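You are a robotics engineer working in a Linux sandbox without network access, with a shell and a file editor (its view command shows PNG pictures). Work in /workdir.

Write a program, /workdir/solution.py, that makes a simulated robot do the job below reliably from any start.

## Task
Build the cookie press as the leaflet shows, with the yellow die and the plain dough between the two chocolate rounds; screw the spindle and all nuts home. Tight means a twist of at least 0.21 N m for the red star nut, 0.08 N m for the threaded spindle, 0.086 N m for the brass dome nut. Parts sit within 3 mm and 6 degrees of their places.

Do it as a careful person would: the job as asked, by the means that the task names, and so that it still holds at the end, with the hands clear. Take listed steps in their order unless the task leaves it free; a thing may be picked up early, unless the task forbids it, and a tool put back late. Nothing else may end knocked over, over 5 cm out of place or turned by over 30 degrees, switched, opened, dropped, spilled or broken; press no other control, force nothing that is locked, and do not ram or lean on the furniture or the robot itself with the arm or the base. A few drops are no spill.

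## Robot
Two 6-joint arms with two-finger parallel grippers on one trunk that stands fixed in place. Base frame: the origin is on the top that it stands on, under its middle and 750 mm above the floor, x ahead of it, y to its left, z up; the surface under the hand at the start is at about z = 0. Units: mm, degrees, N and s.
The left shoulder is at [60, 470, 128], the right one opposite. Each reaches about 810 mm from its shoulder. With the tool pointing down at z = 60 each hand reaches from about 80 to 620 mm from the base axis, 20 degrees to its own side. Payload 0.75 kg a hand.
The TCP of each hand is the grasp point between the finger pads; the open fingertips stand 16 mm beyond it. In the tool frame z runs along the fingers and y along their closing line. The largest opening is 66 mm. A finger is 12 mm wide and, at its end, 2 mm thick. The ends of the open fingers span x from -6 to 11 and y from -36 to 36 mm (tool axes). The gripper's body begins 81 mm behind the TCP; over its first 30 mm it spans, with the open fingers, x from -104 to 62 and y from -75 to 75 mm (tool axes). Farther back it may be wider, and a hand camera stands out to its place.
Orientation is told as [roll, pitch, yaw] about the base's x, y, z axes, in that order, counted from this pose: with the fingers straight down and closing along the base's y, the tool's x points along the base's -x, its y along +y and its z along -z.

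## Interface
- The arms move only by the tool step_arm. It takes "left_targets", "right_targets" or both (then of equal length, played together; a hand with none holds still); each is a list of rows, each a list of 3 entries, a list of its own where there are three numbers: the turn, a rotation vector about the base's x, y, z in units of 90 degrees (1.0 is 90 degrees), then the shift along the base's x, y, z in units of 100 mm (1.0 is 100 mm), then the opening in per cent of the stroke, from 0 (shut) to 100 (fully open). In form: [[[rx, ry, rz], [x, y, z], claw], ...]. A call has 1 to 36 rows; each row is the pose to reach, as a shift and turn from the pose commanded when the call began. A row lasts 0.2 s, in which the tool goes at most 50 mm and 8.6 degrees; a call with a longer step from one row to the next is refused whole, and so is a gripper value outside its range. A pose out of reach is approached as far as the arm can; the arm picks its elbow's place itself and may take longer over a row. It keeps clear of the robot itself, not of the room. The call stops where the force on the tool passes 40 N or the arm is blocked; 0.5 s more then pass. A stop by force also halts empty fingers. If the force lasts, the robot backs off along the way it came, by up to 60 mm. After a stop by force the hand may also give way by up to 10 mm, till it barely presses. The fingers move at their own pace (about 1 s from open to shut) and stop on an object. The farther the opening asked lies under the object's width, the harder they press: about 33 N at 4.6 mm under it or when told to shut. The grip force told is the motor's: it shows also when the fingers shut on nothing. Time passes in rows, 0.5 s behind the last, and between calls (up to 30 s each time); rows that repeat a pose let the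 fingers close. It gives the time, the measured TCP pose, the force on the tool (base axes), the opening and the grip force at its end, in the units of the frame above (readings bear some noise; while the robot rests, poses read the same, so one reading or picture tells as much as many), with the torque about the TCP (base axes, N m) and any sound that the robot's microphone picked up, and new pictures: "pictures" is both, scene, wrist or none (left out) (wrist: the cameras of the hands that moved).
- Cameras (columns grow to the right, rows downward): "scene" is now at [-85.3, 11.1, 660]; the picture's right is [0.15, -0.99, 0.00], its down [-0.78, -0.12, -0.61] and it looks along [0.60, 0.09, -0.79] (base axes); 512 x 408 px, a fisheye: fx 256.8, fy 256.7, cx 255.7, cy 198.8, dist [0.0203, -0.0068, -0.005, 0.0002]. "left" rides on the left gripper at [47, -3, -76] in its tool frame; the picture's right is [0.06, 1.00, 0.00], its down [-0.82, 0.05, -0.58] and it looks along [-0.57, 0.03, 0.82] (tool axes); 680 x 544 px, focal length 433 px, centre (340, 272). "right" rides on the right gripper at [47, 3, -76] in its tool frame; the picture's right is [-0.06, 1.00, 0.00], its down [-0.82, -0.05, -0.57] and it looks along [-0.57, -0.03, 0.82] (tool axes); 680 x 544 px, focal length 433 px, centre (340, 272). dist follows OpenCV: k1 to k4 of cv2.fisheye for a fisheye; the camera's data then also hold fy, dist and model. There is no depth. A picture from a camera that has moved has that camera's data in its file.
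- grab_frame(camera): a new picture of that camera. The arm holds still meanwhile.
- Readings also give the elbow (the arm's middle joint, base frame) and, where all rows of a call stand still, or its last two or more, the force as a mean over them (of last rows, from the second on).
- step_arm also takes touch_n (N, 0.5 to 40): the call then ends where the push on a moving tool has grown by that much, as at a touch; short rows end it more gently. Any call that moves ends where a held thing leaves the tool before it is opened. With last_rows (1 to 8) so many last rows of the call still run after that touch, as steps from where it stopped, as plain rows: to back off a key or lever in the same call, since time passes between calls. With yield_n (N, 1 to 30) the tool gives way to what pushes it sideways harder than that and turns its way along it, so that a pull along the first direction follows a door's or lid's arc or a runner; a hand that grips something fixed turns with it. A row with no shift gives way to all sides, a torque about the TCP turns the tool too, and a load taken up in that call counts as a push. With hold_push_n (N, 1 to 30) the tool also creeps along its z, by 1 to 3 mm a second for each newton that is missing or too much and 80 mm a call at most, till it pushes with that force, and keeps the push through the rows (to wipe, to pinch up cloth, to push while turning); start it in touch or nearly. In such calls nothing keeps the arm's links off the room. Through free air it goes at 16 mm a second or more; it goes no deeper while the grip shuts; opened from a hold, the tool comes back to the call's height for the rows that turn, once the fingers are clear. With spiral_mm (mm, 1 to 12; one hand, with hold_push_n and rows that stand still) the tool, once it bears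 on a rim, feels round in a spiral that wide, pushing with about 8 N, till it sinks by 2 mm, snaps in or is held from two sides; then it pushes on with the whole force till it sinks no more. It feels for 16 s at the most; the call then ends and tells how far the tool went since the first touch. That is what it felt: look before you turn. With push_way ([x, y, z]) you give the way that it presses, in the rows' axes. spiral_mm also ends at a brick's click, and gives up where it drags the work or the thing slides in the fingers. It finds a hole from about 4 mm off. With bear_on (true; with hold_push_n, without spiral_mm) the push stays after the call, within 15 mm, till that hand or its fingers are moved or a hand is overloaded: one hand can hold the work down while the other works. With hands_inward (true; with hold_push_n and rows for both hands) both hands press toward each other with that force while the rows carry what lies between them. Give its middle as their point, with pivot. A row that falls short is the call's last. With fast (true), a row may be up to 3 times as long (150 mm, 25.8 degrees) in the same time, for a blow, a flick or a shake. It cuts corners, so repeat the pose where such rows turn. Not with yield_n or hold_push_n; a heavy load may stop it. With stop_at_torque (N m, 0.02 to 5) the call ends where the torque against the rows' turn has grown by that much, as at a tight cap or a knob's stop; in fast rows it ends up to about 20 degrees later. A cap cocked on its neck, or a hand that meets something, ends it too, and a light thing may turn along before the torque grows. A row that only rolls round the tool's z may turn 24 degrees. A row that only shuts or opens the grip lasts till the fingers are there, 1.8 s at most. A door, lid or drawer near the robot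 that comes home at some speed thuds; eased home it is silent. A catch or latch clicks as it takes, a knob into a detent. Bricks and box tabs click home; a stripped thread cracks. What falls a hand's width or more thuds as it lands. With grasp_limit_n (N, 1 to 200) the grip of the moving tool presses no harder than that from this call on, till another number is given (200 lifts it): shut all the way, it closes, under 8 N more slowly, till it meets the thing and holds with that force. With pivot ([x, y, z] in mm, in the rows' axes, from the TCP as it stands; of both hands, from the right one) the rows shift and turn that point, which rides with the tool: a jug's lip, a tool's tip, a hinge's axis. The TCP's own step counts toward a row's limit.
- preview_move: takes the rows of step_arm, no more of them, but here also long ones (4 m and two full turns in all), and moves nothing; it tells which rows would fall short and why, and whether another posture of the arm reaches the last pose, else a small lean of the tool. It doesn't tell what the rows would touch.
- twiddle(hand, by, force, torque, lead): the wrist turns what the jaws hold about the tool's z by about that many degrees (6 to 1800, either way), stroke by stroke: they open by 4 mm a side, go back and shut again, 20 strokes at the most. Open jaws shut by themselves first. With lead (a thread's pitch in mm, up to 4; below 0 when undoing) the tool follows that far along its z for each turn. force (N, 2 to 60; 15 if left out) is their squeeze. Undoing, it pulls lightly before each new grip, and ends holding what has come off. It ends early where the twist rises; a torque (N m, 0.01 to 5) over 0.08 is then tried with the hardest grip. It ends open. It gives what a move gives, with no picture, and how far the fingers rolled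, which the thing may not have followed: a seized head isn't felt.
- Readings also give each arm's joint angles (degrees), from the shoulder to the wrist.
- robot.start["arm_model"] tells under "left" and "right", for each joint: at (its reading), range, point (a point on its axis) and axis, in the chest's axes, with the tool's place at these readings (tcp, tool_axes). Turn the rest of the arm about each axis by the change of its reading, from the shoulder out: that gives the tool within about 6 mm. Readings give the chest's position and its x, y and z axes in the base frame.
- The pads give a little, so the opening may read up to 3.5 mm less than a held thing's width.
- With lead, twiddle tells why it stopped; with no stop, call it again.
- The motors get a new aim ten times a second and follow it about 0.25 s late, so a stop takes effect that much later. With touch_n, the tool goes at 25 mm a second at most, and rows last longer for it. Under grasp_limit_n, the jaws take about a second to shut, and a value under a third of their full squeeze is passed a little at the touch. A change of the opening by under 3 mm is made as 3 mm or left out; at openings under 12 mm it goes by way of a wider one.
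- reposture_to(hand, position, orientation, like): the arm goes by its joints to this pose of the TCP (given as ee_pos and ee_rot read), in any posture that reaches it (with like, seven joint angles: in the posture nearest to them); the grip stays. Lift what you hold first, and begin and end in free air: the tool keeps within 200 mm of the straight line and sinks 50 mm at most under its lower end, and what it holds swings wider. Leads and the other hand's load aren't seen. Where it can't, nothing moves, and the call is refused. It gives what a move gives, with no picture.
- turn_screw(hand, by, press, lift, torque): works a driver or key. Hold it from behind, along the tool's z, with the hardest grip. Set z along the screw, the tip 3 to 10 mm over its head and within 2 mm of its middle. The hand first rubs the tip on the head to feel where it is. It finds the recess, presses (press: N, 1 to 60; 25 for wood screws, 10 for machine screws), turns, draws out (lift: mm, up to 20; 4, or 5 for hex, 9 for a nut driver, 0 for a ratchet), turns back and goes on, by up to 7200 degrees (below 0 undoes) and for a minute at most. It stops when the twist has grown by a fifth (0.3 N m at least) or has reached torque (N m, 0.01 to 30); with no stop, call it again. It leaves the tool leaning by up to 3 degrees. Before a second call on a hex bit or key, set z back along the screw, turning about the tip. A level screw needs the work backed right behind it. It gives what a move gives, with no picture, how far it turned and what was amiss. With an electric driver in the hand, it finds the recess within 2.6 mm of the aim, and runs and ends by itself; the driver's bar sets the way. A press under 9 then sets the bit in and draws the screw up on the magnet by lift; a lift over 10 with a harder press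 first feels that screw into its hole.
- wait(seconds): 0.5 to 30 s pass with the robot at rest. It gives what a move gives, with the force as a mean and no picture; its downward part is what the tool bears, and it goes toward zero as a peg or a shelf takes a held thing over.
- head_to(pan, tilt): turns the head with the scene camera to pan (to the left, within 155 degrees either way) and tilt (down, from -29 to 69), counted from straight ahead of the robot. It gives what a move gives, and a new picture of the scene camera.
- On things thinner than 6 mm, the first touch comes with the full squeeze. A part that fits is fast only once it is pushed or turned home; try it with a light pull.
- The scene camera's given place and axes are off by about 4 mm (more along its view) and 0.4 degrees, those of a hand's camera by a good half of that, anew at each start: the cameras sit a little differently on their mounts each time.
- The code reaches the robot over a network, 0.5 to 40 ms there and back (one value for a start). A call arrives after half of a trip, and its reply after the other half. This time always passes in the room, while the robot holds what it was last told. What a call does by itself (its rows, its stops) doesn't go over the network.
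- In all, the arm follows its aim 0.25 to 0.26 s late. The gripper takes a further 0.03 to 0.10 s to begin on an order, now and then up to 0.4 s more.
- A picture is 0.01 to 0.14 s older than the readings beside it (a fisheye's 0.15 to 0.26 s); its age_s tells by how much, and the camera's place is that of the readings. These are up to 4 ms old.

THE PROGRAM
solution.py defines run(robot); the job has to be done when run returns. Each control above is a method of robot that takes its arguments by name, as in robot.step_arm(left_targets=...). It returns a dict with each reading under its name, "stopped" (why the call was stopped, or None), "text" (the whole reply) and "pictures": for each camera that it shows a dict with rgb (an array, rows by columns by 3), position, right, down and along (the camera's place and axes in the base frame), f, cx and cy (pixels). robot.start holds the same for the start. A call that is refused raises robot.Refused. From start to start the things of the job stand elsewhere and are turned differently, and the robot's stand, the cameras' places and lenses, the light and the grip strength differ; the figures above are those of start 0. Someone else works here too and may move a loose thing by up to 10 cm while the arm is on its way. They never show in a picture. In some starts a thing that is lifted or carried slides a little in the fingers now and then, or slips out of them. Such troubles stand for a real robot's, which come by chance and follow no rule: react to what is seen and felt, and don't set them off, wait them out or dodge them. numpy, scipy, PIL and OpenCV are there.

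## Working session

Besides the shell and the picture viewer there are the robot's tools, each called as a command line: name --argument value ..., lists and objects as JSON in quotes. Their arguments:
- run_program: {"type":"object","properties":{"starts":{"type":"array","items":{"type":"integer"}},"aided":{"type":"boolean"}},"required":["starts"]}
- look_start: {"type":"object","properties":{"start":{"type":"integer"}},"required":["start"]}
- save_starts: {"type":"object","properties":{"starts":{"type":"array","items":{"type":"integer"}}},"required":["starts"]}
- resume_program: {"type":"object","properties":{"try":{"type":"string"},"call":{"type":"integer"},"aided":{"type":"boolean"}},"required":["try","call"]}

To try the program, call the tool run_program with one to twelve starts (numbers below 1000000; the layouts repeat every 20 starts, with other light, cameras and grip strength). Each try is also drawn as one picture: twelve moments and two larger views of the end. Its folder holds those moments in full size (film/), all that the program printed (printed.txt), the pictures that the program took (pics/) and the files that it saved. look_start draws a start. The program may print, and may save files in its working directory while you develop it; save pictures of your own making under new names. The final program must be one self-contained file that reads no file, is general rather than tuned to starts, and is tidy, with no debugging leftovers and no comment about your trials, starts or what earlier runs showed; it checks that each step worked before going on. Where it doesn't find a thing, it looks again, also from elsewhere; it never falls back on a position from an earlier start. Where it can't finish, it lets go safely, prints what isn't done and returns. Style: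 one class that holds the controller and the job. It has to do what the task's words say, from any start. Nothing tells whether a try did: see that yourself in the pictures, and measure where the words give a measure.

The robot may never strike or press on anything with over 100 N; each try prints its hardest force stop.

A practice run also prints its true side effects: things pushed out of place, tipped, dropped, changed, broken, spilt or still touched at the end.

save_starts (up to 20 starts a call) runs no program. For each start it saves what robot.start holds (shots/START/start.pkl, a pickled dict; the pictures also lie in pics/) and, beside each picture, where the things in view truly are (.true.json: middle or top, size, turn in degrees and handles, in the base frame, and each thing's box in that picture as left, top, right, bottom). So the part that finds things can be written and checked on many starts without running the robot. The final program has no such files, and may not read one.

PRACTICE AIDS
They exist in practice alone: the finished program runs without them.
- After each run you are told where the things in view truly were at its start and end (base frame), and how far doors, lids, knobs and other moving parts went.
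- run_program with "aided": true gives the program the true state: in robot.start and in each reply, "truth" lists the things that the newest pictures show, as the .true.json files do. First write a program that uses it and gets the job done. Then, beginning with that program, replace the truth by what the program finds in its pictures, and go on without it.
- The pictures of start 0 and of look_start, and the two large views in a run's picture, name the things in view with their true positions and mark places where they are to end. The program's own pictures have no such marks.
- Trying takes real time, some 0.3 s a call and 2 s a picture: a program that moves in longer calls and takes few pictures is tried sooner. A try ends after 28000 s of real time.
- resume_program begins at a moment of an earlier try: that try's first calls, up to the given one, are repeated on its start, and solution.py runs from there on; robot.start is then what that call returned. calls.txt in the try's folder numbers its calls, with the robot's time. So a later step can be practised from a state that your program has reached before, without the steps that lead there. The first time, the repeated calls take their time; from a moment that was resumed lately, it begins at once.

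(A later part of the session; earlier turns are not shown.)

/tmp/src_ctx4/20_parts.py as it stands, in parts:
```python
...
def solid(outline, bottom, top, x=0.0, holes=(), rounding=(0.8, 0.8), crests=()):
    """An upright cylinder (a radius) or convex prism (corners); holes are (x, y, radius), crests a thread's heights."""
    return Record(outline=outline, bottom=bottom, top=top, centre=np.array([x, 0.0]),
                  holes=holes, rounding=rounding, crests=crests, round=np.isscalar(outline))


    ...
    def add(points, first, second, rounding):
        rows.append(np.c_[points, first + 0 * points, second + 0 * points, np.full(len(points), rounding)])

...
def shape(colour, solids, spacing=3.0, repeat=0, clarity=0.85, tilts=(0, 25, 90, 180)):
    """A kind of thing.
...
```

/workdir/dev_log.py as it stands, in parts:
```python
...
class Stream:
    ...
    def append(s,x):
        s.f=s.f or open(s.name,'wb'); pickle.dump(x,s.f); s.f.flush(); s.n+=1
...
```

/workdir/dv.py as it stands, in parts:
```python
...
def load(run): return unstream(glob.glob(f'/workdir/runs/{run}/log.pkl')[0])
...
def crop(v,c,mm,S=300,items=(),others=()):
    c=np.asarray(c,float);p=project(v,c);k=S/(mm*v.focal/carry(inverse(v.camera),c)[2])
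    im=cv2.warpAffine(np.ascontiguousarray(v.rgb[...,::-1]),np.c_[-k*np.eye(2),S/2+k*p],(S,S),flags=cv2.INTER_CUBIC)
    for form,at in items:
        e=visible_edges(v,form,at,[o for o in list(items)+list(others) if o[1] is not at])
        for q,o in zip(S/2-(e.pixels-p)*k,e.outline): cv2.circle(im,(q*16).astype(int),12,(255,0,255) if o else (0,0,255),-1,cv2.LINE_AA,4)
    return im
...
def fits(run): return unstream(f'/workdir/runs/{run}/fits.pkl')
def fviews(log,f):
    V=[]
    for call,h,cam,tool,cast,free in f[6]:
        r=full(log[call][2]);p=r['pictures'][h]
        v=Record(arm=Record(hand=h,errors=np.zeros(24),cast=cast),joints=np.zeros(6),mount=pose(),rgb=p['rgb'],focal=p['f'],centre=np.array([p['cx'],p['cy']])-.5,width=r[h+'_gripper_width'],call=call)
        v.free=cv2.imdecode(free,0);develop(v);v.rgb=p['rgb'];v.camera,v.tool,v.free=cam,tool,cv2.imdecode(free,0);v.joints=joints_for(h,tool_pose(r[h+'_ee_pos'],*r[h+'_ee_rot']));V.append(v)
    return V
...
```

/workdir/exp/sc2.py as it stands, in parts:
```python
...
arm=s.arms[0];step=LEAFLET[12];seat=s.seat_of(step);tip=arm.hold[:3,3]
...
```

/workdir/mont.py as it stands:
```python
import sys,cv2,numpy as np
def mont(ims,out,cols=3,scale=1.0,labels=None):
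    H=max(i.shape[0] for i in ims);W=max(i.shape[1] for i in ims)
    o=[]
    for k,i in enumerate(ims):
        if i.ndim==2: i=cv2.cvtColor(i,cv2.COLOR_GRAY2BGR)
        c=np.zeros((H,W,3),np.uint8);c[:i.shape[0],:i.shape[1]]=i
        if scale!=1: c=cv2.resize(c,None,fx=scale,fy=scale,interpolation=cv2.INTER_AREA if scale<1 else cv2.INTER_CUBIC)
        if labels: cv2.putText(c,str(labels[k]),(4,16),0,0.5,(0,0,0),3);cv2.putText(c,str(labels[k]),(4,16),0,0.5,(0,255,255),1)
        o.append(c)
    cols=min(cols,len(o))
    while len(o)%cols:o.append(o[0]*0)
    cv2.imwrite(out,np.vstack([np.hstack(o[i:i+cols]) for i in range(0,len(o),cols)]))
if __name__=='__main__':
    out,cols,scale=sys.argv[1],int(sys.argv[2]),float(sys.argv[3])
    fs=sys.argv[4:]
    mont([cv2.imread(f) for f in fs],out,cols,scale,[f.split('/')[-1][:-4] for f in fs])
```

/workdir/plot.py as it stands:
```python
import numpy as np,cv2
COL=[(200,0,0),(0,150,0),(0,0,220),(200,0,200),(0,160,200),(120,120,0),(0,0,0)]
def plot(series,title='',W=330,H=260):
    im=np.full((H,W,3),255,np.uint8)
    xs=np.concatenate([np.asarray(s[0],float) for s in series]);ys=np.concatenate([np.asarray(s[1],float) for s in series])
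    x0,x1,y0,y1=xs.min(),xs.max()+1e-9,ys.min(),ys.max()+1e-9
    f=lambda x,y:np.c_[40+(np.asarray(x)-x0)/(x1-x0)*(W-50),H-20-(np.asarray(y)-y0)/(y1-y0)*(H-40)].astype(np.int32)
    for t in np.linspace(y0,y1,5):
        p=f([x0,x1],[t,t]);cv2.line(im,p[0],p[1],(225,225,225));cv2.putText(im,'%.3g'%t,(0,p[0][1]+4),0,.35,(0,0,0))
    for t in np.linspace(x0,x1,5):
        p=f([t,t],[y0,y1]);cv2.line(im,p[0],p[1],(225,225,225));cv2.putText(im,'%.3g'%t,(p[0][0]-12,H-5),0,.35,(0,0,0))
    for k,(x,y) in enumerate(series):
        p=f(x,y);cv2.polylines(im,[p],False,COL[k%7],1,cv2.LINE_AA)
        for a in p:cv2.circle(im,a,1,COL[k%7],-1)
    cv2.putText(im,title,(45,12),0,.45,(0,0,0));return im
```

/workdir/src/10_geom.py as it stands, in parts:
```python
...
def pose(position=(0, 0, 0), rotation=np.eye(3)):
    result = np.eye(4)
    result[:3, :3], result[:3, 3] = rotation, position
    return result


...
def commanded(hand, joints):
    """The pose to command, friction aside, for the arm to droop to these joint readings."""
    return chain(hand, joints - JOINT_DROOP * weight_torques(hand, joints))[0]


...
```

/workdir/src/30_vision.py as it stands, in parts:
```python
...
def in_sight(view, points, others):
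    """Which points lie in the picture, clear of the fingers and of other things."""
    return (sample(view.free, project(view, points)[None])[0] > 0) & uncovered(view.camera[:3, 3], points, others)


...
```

```bash
cd /workdir; cat > lv <<'E'
#!/bin/bash
sed -e "s/, /,/g; s/  */ /g; s/\[ /[/g; s/ \]/]/g; s/\.0\([],)]\)/\1/g" runs/$1/log.txt
E
chmod +x lv; ./lv 022_start7 | grep -v "settle\|travel" | awk 'NR<42' | cut -c1-160; ./lv 022_start7 | wc -l
```

```text
[5 1038s] feel [-0.65 -0.21 -26.59 -0.54 -0.2 -0.03] 0.0 [2.7,-8.5,3] 0.0
[6 1039s] feel [0.2 0.99 -20.76 -0.24 -0.39 0.01] 0.0 [3.1,-9.2,4.6] 0.0
[7 1040s] feel [0.61 0.37 -14.25 -0.04 -0.39 0.06] 0.0 [2.8,-8.7,3.8] 0.0
[8 1041s] feel [-0.83 0.06 -8.88 -0.15 0.11 0.06] 0.0 [2.8,-9,3.1] 0.0
[9 1042s] feel [-0.73 -0.39 -8.64 0.35 0.12 -0.03] 4.2 [2.8,-7,6.9] 0.0
[10 1042s] feel [-0.72 -0.52 -8.58 1.25 0.44 -0.02] 8.6 [1.9,-2,9.1] 0.0
[14 1050s] fit star nut 1 0.65 [0.63 -0.19 0.13 0. 0. -0.59] [226.8 62.15 191.84]
[16 1053s] feel [1.39 -0.52 -17.31 -0.03 0.02 0.23] 0.0 [1.4,-7.4,2.6] 42.2
[17 1054s] feel [1.42 -0.34 -8.22 -0.21 -0.07 0.18] 0.0 [2.9,-6.6,2.4] 42.2
[18 1055s] feel [1.13 -0.32 -1.12 -0.21 -0.07 0.21] 0.0 [2.9,-8.6,3.2] 42.2
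[19 1056s] feel [0.06 -0.48 0.38 -0.05 0.25 0.12] 0.0 [2.6,-7.9,2.2] 42.2
[20 1057s] gripped star nut 1 26.9 33.4
[21 1058s] STATE star nut 1 call 21
[22 1059s] roll q6 -58.5 st 0.5 [-0.1 -0.3 11.6] [0.2 -1.2] [-1.4,1.7,-2.2] T 0.12 26.9 ([226,61,202],172,0)
[23 1060s] roll q6 -18.8 st 0.8 [-0.4 -0.3 11.7] [0.1 -0.9] [-2.2,2.1,-1.5] T 0.1 26.9 ([226,62,202],132,0)
[24 1061s] roll q6 21.1 st 0.8 [-1.1 -0.1 11.8] [-0.1 -0.8] [-0.5,-0.1,-0.7] T 0.1 26.9 ([227,62,202],92,0)
[25 1062s] roll q6 61.1 st 0.9 [-1.5 0.1 11.4] [0.2 -0.4] [-2.6,1.7,-0.3] T 0.07 26.9 ([227,62,201],52,0)
[26 1063s] roll q6 101.5 st 0.5 [-1.8 0.7 11.2] [0. -0.2] [-2.5,1.3,0.1] T 0.11 26.6 ([227,62,201],11,0)
[27 1064s] roll q6 141.6 st 0.5 [-1.7 1.2 11.4] [-0.1 -0.2] [-1.2,0.1,1.9] T 0.15 26.6 ([227,62,201],-29,0)
[28 1065s] roll q6 167.1 st 0.4 [-1.4 1.6 11.3] [-0.3 -0.2] [-4,4.3,0.3] T 0.11 26.6 ([227,62,201],-54,0)
[31 1070s] roll q6 -131.3 st -1.7 [2.6 -1.5 27.5] [-0.5 -0.8] [0.6,-2.5,1] T -0.05 47.8 ([227,62,201],-54,0)
[32 1071s] feel [-3.46 -0.67 -9.53 0.14 -0.36 -0.68] 1.0 [2.1,-2.9,2.8] 47.8
[33 1072s] feel [-3.62 -1.34 0.81 -0.31 -0.14 -0.64] 0.0 [2.1,-4.2,2.5] 47.8
[38 1078s] gripped star nut 1 26.9 32.8
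[39 1079s] roll q6 -92.2 st 0.4 [-1.1 0.5 11.2] [-0.3 0.5] [-0.1,0.8,-0.2] T 0.13 26.9 ([227,62,201],-94,0)
[40 1080s] roll q6 -51.8 st 0.1 [-1.3 0.8 11.] [-0.6 0.5] [-3.7,6.6,1] T 0.12 26.9 ([227,62,201],-134,0)
[41 1081s] roll q6 -11.9 st 0.1 [-1.1 1.1 11.1] [-0.8 0.9] [-3.3,7.2,-0.1] T 0.15 26.9 ([227,62,201],-174,0)
[42 1082s] roll q6 28.0 st 0.2 [-0.9 1.1 11.1] [-0.9 0.9] [-3.2,6.2,1.3] T 0.12 26.9 ([227,62,200],145,0)
[43 1082s] roll q6 68.1 st 0.1 [-0.7 1.1 11.1] [-1.1 1.1] [-1.8,4.8,-0.4] T 0.09 26.9 ([227,62,200],105,0)
[44 1084s] roll q6 108.3 st -0.3 [-0.7 0.9 11.] [-1.1 1.1] [-3.3,9,0] T 0.12 26.9 ([227,62,200],65,0)
[45 1085s] roll q6 148.0 st -0.0 [-0.7 0.7 11.] [-0.9 1.1] [-3.4,8.6,0.4] T 0.14 26.6 ([227,62,200],25,0)
[46 1085s] roll q6 166.9 st -0.1 [-0.7 0.6 11.] [-0.9 1.1] [1.2,-1.4,6.1] T 0.11 26.6 ([227,62,200],6,0)
[49 1091s] roll q6 -131.8 st -1.2 [3.1 -6.2 17.1] [-0.3 0.3] [1.6,-5,2.6] T -0.09 47.8 ([227,62,200],6,0)
[50 1092s] feel [-1.12 1.58 -0.84 -0.26 -0.26 -0.36] 0.0 [4.5,-9,3] 47.8
[53 1095s] gripped star nut 1 26.9 32.8
[54 1096s] roll q6 -92.5 st 0.7 [-1.5 0.4 10.4] [-0.4 -0.1] [1.4,-5.6,0.7] T 0.11 26.9 ([227,62,200],-34,0)
[55 1097s] roll q6 -52.6 st 0.7 [-1.4 0.8 10.1] [-0.3 0.] [-0.8,-2.6,-0.5] T 0.12 26.9 ([227,62,200],-74,0)
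[56 1098s] roll q6 -12.4 st 0.6 [-1.3 1.1 9.9] [-0.3 0.1] [-0.9,1.1,0.1] T 0.1 26.9 ([227,62,200],-114,0)
[57 1099s] roll q6 27.9 st 0.2 [-0.9 1.3 9.8] [-0.2 0.1] [-0.6,1.3,0.4] T 0.12 26.9 ([227,62,199],-154,0)
[58 1100s] roll q6 67.6 st 0.5 [-0.7 1.1 9.9] [-0.2 0.1] [-3.6,3.4,-0.9] T 0.13 26.9 ([227,62,199],166,0)
[59 1101s] roll q6 107.8 st 0.3 [-0.5 0.8 9.8] [-0.2 0.1] [-3.2,6.2,-2.4] T 0.11 26.9 ([227,62,199],126,0)
224
```

```bash
cd /workdir; ./lv 022_start7 | grep "47\.[0-9] (\|48\.[0-9] (" | cut -c1-130; ./lv 022_start7 | grep -v "settle\|travel" | tail -62 | cut -c1-130
```

```text
[31 1070s] roll q6 -131.3 st -1.7 [2.6 -1.5 27.5] [-0.5 -0.8] [0.6,-2.5,1] T -0.05 47.8 ([227,62,201],-54,0)
[49 1091s] roll q6 -131.8 st -1.2 [3.1 -6.2 17.1] [-0.3 0.3] [1.6,-5,2.6] T -0.09 47.8 ([227,62,200],6,0)
[64 1108s] roll q6 -131.8 st -1.3 [0.8 -1.3 21.2] [-0.1 0.3] [-2.8,4,-2.5] T -0.08 47.8 ([227,62,199],66,0)
[78 1124s] roll q6 -131.3 st -1.4 [3.3 -4.9 21.2] [-0.3 -0.2] [0,-1.4,0.7] T -0.06 47.8 ([227,62,198],126,0)
[97 1145s] roll q6 -131.5 st -1.2 [0.8 -3.4 19.2] [0. 0.] [0.6,-1,0.8] T -0.07 47.8 ([227,62,197],-173,0)
[113 1164s] roll q6 -132.0 st -1.1 [2.7 -4.6 19.5] [-0.2 -0.1] [0.5,-1.2,1] T -0.11 47.8 ([227,62,196],-113,0)
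[151 1198s] roll q6 -131.6 st -1.3 [7.1 -4. 15.6] [-0. -0.3] [0.4,0.8,0.9] T -0.1 48.0 ([227,62,195],55,0)
[224 1258s] roll q6 -131.5 st -1.3 [-10.2 -5.9 18.3] [-0.9 0.7] [0.8,-3.2,1.3] T -0.08 47.8 ([228,86,194],-170,0)
[173 1216s] roll q6 -11.4 st -0.8 [-1. 0.8 6.3] [-0.7 -0.] [-4.2,3.4,1.8] T 0.1 26.9 ([227,61,195],-58,0)
[174 1217s] roll q6 -3.5 st -0.8 [-0.9 0.6 6.3] [-0.7 -0.1] [-5.2,7.3,0.8] T 0.11 26.9 ([227,61,195],-66,0)
[175 1218s] roll q6 4.4 st -0.7 [-0.8 0.4 6.3] [-0.7 -0.2] [-5.1,7.3,0] T 0.13 26.9 ([227,61,195],-73,0)
[176 1218s] roll q6 12.6 st -1.1 [-0.4 0. 6.3] [-0.7 -0.3] [-5.4,7.8,0.3] T 0.11 26.9 ([227,61,195],-82,0)
[177 1219s] roll q6 20.4 st -1.0 [-0.3 -0.3 6.4] [-0.7 -0.4] [-5.3,6.9,-0.9] T 0.06 26.9 ([227,60,195],-89,0)
[178 1220s] roll q6 28.5 st -1.2 [-0.3 -0.6 6.6] [-0.6 -0.5] [-3.7,4.6,-0.2] T 0.11 26.9 ([227,60,195],-97,0)
[179 1221s] roll q6 36.7 st -1.6 [-0.2 -0.6 6.5] [-0.7 -0.5] [-6.6,10.2,-1.8] T 0.09 26.9 ([227,60,195],-105,0)
[180 1221s] roll q6 44.6 st -1.6 [-0.1 -0.5 6.5] [-0.7 -0.5] [-6.2,9.6,-0.4] T 0.12 26.9 ([227,60,195],-113,0)
[181 1222s] roll q6 52.5 st -1.6 [-0. -0.5 6.5] [-0.6 -0.5] [-6,9.4,0.1] T 0.12 26.9 ([227,60,195],-121,0)
[182 1223s] roll q6 60.4 st -1.7 [0.1 -0.6 6.5] [-0.7 -0.4] [-3,5.8,-0.1] T 0.17 26.9 ([227,60,195],-129,0)
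[183 1224s] roll q6 68.1 st -1.5 [0.1 -0.5 6.4] [-0.7 -0.5] [-4.5,5,-0.5] T 0.24 26.9 ([227,60,195],-136,0)
[184 1224s] roll q6 70.2 st -1.7 [0.1 -0.4 6.4] [-0.5 -0.4] [-1.3,-1.9,4.5] T 0.24 26.9 ([227,61,195],-138,0)
[185 1225s] roll q6 71.7 st -1.3 [0.1 -0.4 6.3] [-0.2 -0.3] [-3.9,3.2,-0.1] T 0.27 26.9 ([227,61,195],-140,0)
[186 1226s] roll q6 73.8 st -1.5 [0.2 -0.4 6.3] [-0.2 -0.3] [-2.3,1.7,1.1] T 0.26 26.6 ([227,61,195],-142,0)
[187 1226s] roll q6 76.0 st -1.8 [0.2 -0.4 6.3] [-0.2 -0.3] [-5.7,9.5,-1.1] T 0.32 26.6 ([227,61,195],-144,0)
[188 1227s] roll q6 77.8 st -1.6 [0.2 -0.3 6.3] [-0.2 -0.2] [-6.8,11,-3.2] T 0.33 26.6 ([227,61,195],-146,0)
[189 1228s] roll q6 79.5 st -1.4 [0.4 0.1 5.7] [0.1 -0.1] [-5.5,7.3,-0.4] T 0.32 26.6 ([227,61,194],-148,0)
[190 1229s] roll q6 81.7 st -1.6 [0.4 0.1 5.7] [0.1 -0.] [-4.9,6,0.4] T 0.35 26.6 ([227,61,194],-150,0)
[191 1230s] roll q6 83.5 st -1.4 [0.4 0.1 5.7] [0.1 -0.1] [-6,6.2,-0.5] T 0.4 26.6 ([227,61,194],-152,0)
[192 1230s] roll q6 85.7 st -1.6 [0.4 0.1 5.7] [0.1 -0.] [-4.7,6.9,0.5] T 0.39 26.6 ([227,61,194],-154,0)
[193 1231s] roll q6 87.7 st -1.6 [0.4 0.1 5.7] [0.1 -0.1] [-5.9,6.7,-0.6] T 0.47 26.6 ([227,61,194],-156,0)
[194 1232s] roll q6 89.5 st -1.4 [0.4 -0. 5.7] [0.1 -0.1] [-3.9,4.8,-0.2] T 0.47 26.6 ([227,61,194],-158,0)
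[195 1232s] roll q6 91.6 st -1.6 [0.5 -0. 5.7] [0. -0.1] [-6,6.9,-0.6] T 0.48 26.6 ([227,61,194],-160,0)
[196 1233s] roll q6 93.6 st -1.6 [0.5 -0. 5.7] [0.1 -0.1] [-5.4,5.5,0.7] T 0.51 26.6 ([227,61,194],-162,0)
[197 1234s] roll q6 95.5 st -1.5 [0.5 0. 5.7] [-0. -0.] [-3.9,5.3,-0.4] T 0.53 26.6 ([227,61,194],-163,0)
[198 1235s] roll q6 97.3 st -1.3 [0.4 -0.1 5.7] [-0.1 -0.1] [-4.9,4.3,0.1] T 0.6 26.6 ([227,61,194],-165,0)
[199 1235s] roll q6 99.2 st -1.3 [0.4 -0.1 5.7] [-0. -0.1] [-5.4,7.6,-0.8] T 0.64 26.6 ([227,61,194],-167,0)
[200 1236s] roll q6 101.2 st -1.2 [0.4 -0.1 5.7] [-0.1 -0.1] [-6,4.8,-0.1] T 0.65 26.6 ([227,61,194],-168,0)
[201 1237s] roll q6 103.4 st -1.5 [0.5 -0. 5.7] [-0.1 -0.1] [-2.4,0.3,0.4] T 0.72 26.9 ([227,61,194],-170,0)
[202 1238s] roll q6 104.9 st -1.1 [0.6 -0. 5.7] [-0. -0.1] [-3.1,1.3,-1.3] T 0.71 26.9 ([227,61,194],-171,0)
[203 1238s] roll q6 106.9 st -1.1 [0.7 -0. 5.8] [-0.1 -0.1] [-3.3,1.7,0.2] T 0.75 26.9 ([227,61,194],-172,0)
[204 1239s] roll q6 108.9 st -1.1 [0.9 -0. 5.8] [-0. -0.1] [-2.7,1.7,-0.1] T 0.78 26.9 ([227,61,194],-174,0)
[205 1240s] roll q6 110.6 st -0.9 [0.9 -0. 5.8] [0. -0.2] [-3.4,2,0.5] T 0.78 26.9 ([227,61,194],-175,0)
[206 1241s] roll q6 112.7 st -1.1 [0.9 -0. 6.1] [-0.1 -0.2] [-3.1,2.1,1.6] T 0.87 27.1 ([227,61,194],-177,0)
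[207 1241s] roll q6 114.9 st -1.3 [1.3 -0. 6.1] [-0.1 -0.2] [-1.6,0.8,-0.3] T 0.71 27.1 ([227,61,194],-177,0)
[208 1242s] roll q6 116.7 st -1.2 [2.2 -0.3 5.7] [0.1 -0.2] [-3.6,3.8,-3] T 0.74 27.6 ([227,61,194],-177,0)
[209 1243s] roll q6 118.7 st -1.3 [2.6 -0.4 5.7] [0.2 -0.2] [-1.7,3.8,-2.2] T 0.7 27.6 ([227,61,194],-178,0)
[210 1244s] roll q6 120.4 st -1.1 [2.5 -0.2 5.9] [0.2 -0.2] [-0.6,-0.2,-0.4] T 0.69 27.8 ([227,61,194],-178,0)
[211 1244s] roll q6 122.6 st -1.4 [3. -0.4 5.9] [0.4 -0.3] [0,-1.5,-1.2] T 0.68 28.1 ([227,61,194],-178,0)
[212 1245s] roll q6 124.4 st -1.3 [3.4 -0.5 6.] [0.4 -0.3] [2.1,-2.7,0.3] T 0.71 28.3 ([227,61,194],-178,0)
[213 1246s] roll q6 126.3 st -1.3 [3.8 -0.7 6.] [0.5 -0.3] [3.2,-2.2,-1] T 0.7 28.3 ([227,61,194],-179,0)
[214 1247s] roll q6 128.3 st -1.4 [4.4 -0.1 6.3] [0.4 -0.2] [0.7,1.3,-4.6] T 0.65 28.6 ([227,62,195],-179,0)
[215 1247s] roll q6 130.0 st -1.2 [4.7 -0. 6.4] [0.5 -0.2] [4.7,-5.8,0.7] T 0.68 28.6 ([227,62,195],-179,0)
[216 1248s] roll q6 131.8 st -1.2 [4.9 -0.3 6.5] [0.5 -0.3] [6.9,-9.3,-0.9] T 0.7 28.8 ([227,62,195],-179,0)
[217 1249s] roll q6 134.0 st -1.5 [5.7 0.6 6.6] [0.7 -0.2] [6.8,-6.3,-0.2] T 0.57 28.3 ([228,63,195],-179,0)
[218 1250s] roll q6 135.3 st -1.0 [6. 0.7 6.7] [0.6 -0.1] [6.3,-6.2,-0.5] T 0.67 28.3 ([228,64,195],-179,0)
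[219 1250s] roll q6 137.5 st -1.5 [6.4 0.6 6.6] [0.6 -0.2] [7.6,-5.7,-0.3] T 0.56 28.1 ([228,64,195],-179,1)
[220 1251s] roll q6 140.2 st -2.4 [6.3 2.9 8.1] [0.4 0.4] [8.6,-2.5,-0.1] T 0.09 25.4 ([226,69,196],-177,1)
[221 1252s] roll q6 166.1 st -1.8 [7. 2.5 10.8] [0.7 0.2] [11.1,-2.2,-0.7] T -0.01 14.2 ([224,78,199],-174,2)
[224 1258s] roll q6 -131.5 st -1.3 [-10.2 -5.9 18.3] [-0.9 0.7] [0.8,-3.2,1.3] T -0.08 47.8 ([228,86,194],-170,0)
[225 1259s] feel [0.22 0.01 -2.23 -0.14 -0.46 -1.37] 0.9 [2.1,-8.9,3] 47.8
[226 1260s] feel [-0.57 0.03 -1.74 -0.06 -0.09 -0.58] 2.1 [2.8,-8.2,2.8] 47.8
[227 1261s] feel [-0.64 -0.17 2.05 -0.11 -0.18 -0.35] 0.0 [1.8,-7.5,2.4] 47.8
[230 1264s] gripped star nut 1 0.0 25.8
[230 1264s] Traceback (most recent call last):
 File "solution.py",line 1813,in run
 File "solution.py",line 1843,in main
 File "solution.py",line 1729,in screw
 File "solution.py",line 1454,in close_on
<run_path>.Setback: the grip on the star nut 1 failed

[230 1264s] END cpu 3 MB 152
```

```bash
cd /workdir
sed -n 1,80p src/20_parts.py; sed -n 95,156p src/35_search.py
```

```text
# ------------------------------------------------------------------- parts
# A part's origin is the middle of its underside, and its z is up as fitted.


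def solid(outline, bottom, top, x=0.0, holes=(), rounding=(0.8, 0.8), crests=()):
    """An upright cylinder (a radius) or convex prism (corners); holes are (x, y, radius), crests a thread's heights."""
    return Record(outline=outline, bottom=bottom, top=top, centre=np.array([x, 0.0]),
                  holes=holes, rounding=rounding, crests=crests, round=np.isscalar(outline))


def oblong(length, width):
    return np.array([[1, 1], [-1, 1], [-1, -1], [1, -1]]) * [length / 2, width / 2]


def circle(radius, count, phase=0.0):
    angles = np.radians(phase) + np.arange(count) * 2 * np.pi / count
    return radius * np.c_[np.cos(angles), np.sin(angles)]


def bore(radius):
    return [(0.0, 0.0, radius)]


def at_height(points, z):
    return np.c_[points, np.broadcast_to(z, len(points))]


def sides(corners):
    """The start, run and outward normal of each side of a polygon."""
    run = np.roll(corners, -1, 0) - corners
    return corners, run, unit(run[:, ::-1] * [1, -1])


def edge_table(solids, spacing):
    """Points along all edges: place, the two faces' normals and the edge's rounding."""
    rows = []

    def add(points, first, second, rounding):
        rows.append(np.c_[points, first + 0 * points, second + 0 * points, np.full(len(points), rounding)])

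    for s in solids:
        rims = []
        for x, y, radius, outward in ([(*s.centre, s.outline, 1)] if s.round else []) + [(*h, -1) for h in s.holes]:
            ring = circle(1, max(12, int(2 * np.pi * radius / spacing)))
            rims.append((ring * radius + [x, y], ring * outward))
        if not s.round:
            corners, runs, normals = sides(s.outline)
            heights = np.arange(s.bottom + s.rounding[0] + spacing / 2, s.top - s.rounding[1], spacing)
            for corner, run, normal, before in zip(corners, runs, normals, np.roll(normals, 1, 0)):
                shares = np.linspace(0, 1, int(norm(run) / spacing) + 2)[1:-1, None]
                rims.append((corner + shares * run, normal + 0 * shares))
                add(np.r_[corner, 0] + np.outer(heights, Z), np.r_[normal, 0], np.r_[before, 0], s.rounding[1])
        for points, normals in rims:
            add(at_height(points, s.bottom), at_height(normals, 0), -Z, s.rounding[0])
            add(at_height(points, s.top), at_height(normals, 0), Z, s.rounding[1])
            for z in s.crests:
                add(at_height(points, z), unit(at_height(normals, 0.3)), unit(at_height(normals, -0.3)), 0)
    return np.vstack(rows)


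def flank_table(solids, spacing):
    """Points along the axes of all cylinders, with their radii."""
    return np.array([[*s.centre, z, s.outline] for s in solids if s.round
                     for z in np.arange(s.bottom + s.rounding[0] + spacing / 2, s.top - s.rounding[1], spacing)]
                    ).reshape(-1, 4)


def shape(colour, solids, spacing=3.0, repeat=0, clarity=0.85, tilts=(0, 25, 90, 180)):
    """A kind of thing.

    repeat is the turn about its z after which it is the same again (0 if it is round), clarity
    the evidence that good pictures give of it, and tilts are those at which it can come to lie.
    """
    edges, flanks = edge_table(solids, spacing), flank_table(solids, spacing)
    skin = [edges[:, :3]] + [at_height(circle(r, max(6, int(r))) + [x, y], z) for x, y, z, r in flanks[::2]]
    skin = np.vstack(skin)
    return Record(solids=solids, edges=edges, flanks=flanks, skin=skin, height=skin[:, 2].max(),
                  radius=norm(skin[:, :2]).max(), colour=colour, repeat=repeat, clarity=clarity, tilts=tilts)


    axis = leaning[:3, 2]
    level_axis = Z * np.sign(axis[2]) if abs(axis[2]) > 0.7 else unit(axis * [1, 1, 0])
    middle = pose(Z * form.height / 2)
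    level = moved(leaning @ middle, rotation=swing(axis, level_axis)) @ inverse(middle)
    level = moved(level, Z * min(np.subtract(SUPPORTS, lowest(form, level)), key=abs))
    level = fit(views, form, level, level, [5, 5, 0.7, 0.05, 0.05, 8], others)
    scores = evidence(views, form, level, others), evidence(views, form, leaning, others)
    return (scores[1], leaning) if scores[1] > scores[0] + 0.05 else (scores[0], level)


def candidates(views, form, tiles, tilt, others, count=6):
    """Evidence and pose of the likeliest places of a form on these tiles."""
    picked = []
    for _, at in matches(views, form, tiles, resting_turns(form, tilt)):
        near = sum(norm(middle_of(form, at) - middle_of(form, place)) < 12 for place in picked)
        if len(picked) < count and near < 2 and not overlaps(form, at, others):
            picked.append(at)
    found = [at_rest(views, form, at, others) for at in picked]
    return sorted((hit for hit in found if not overlaps(form, hit[1], others)), key=lambda hit: -hit[0])


def polish(views, form, at, near, far, others, dice, tries=16):
    """The evidence for and the pose of a thing expected at `at`.

    It is fitted within the slack `near`; fits from random starts within `far`
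    take its place only if they are clearly better.
    """
    best = fit(views, form, at, at, near, others)
    score = evidence(views, form, best, others)
    bar = score + 0.07
    for step in dice.multivariate_normal(np.zeros(6), covariance(far), tries):
        start = stepped(at, step)
        place = fit(views, form, start, start, far, others, reaches=(16, 10, 6, 4, 3, 2, 2))
        found = evidence(views, form, place, others)
        if found > bar:
            best, score, bar = place, found, found
    return score, best


def leaflet_points(spots, dice):
    """Points all over the leaflet, which is the plane that holds most of the spots."""
    spots = spots[(spots[:, 2] > 30) & (spots[:, 0] < 720)]
    trios = spots[dice.integers(len(spots), size=(100, 3))]
    normals = unit(np.cross(trios[:, 1] - trios[:, 0], trios[:, 2] - trios[:, 0]) + 1e-6)
    close = np.abs(spots @ normals.T - (trios[:, 0] * normals).sum(1)) < 4
    spots = spots[close[:, close.sum(0).argmax()]]
    plane = np.linalg.lstsq(at_height(spots[:, 1:], 1), spots[:, 0], rcond=None)[0]
    points = grid([0], np.arange(spots[:, 1].min() - 30, spots[:, 1].max() + 40, 12), range(0, 310, 12))
    points[:, 0] = at_height(points[:, 1:], 1) @ plane
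    return points


def coloured_points(views, colour, height):
    """The points at this height that have this colour in nearly all views."""
    points = grid(range(150, 620, 7), range(-640, 760, 7), [height])
    votes = np.zeros((2, len(points)))
    for view in views:
        mask = np.dstack([view.free, view.free * has_colour(view.hsv, colour)])
        votes += sample(mask, project(view, points)[None])[0].T
    return points[(votes[0] > 1) & (votes[1] > 0.8 * votes[0])]
```

View /workdir/runs/019_start7/film.png

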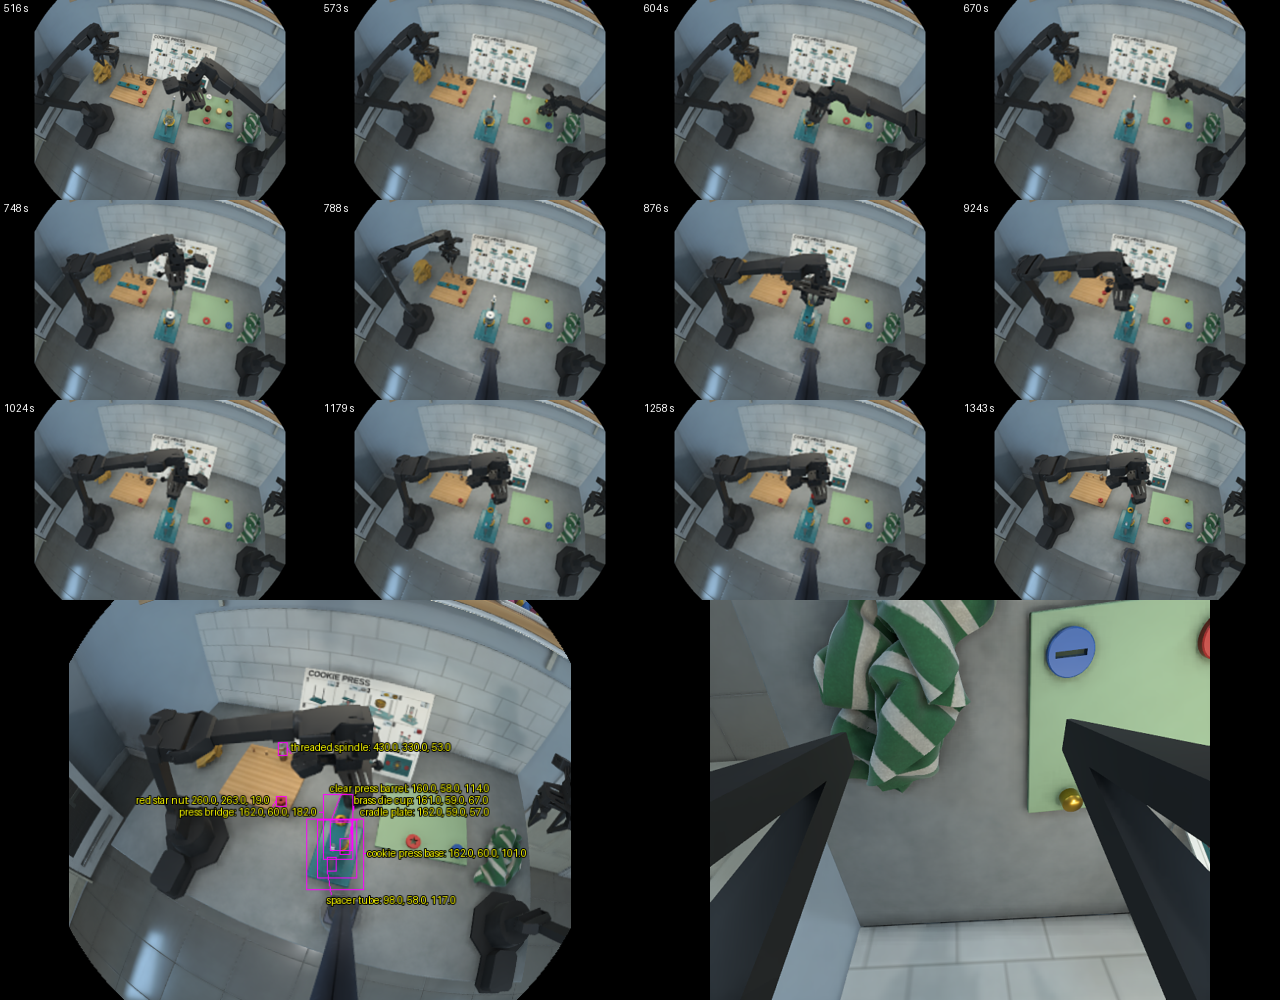

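```bash
cd /workdir; cat > /tmp/a.py <<'E'
from dv import *
run='019_start7';log=load(run);ims=[];seen=set()
peg=shape('wood',[solid(5,0,40)])
for f in fits(run):
    if f[0]<150: continue
    for v in fviews(log,f):
        if v.call not in seen and v.arm.hand=='left' and in_sight(v,np.array([[430,395,10.],[430,395,60.]]),()).all():
            seen.add(v.call);ims.append(crop(v,[430,400,30],200,450,[(peg,pose([430,395,10])),(peg,pose([430,450,10]))]))
print(seen);mont(ims[-3:],'v/a.png',3)
E
./py /tmp/a.py
```

```text
{179}
```

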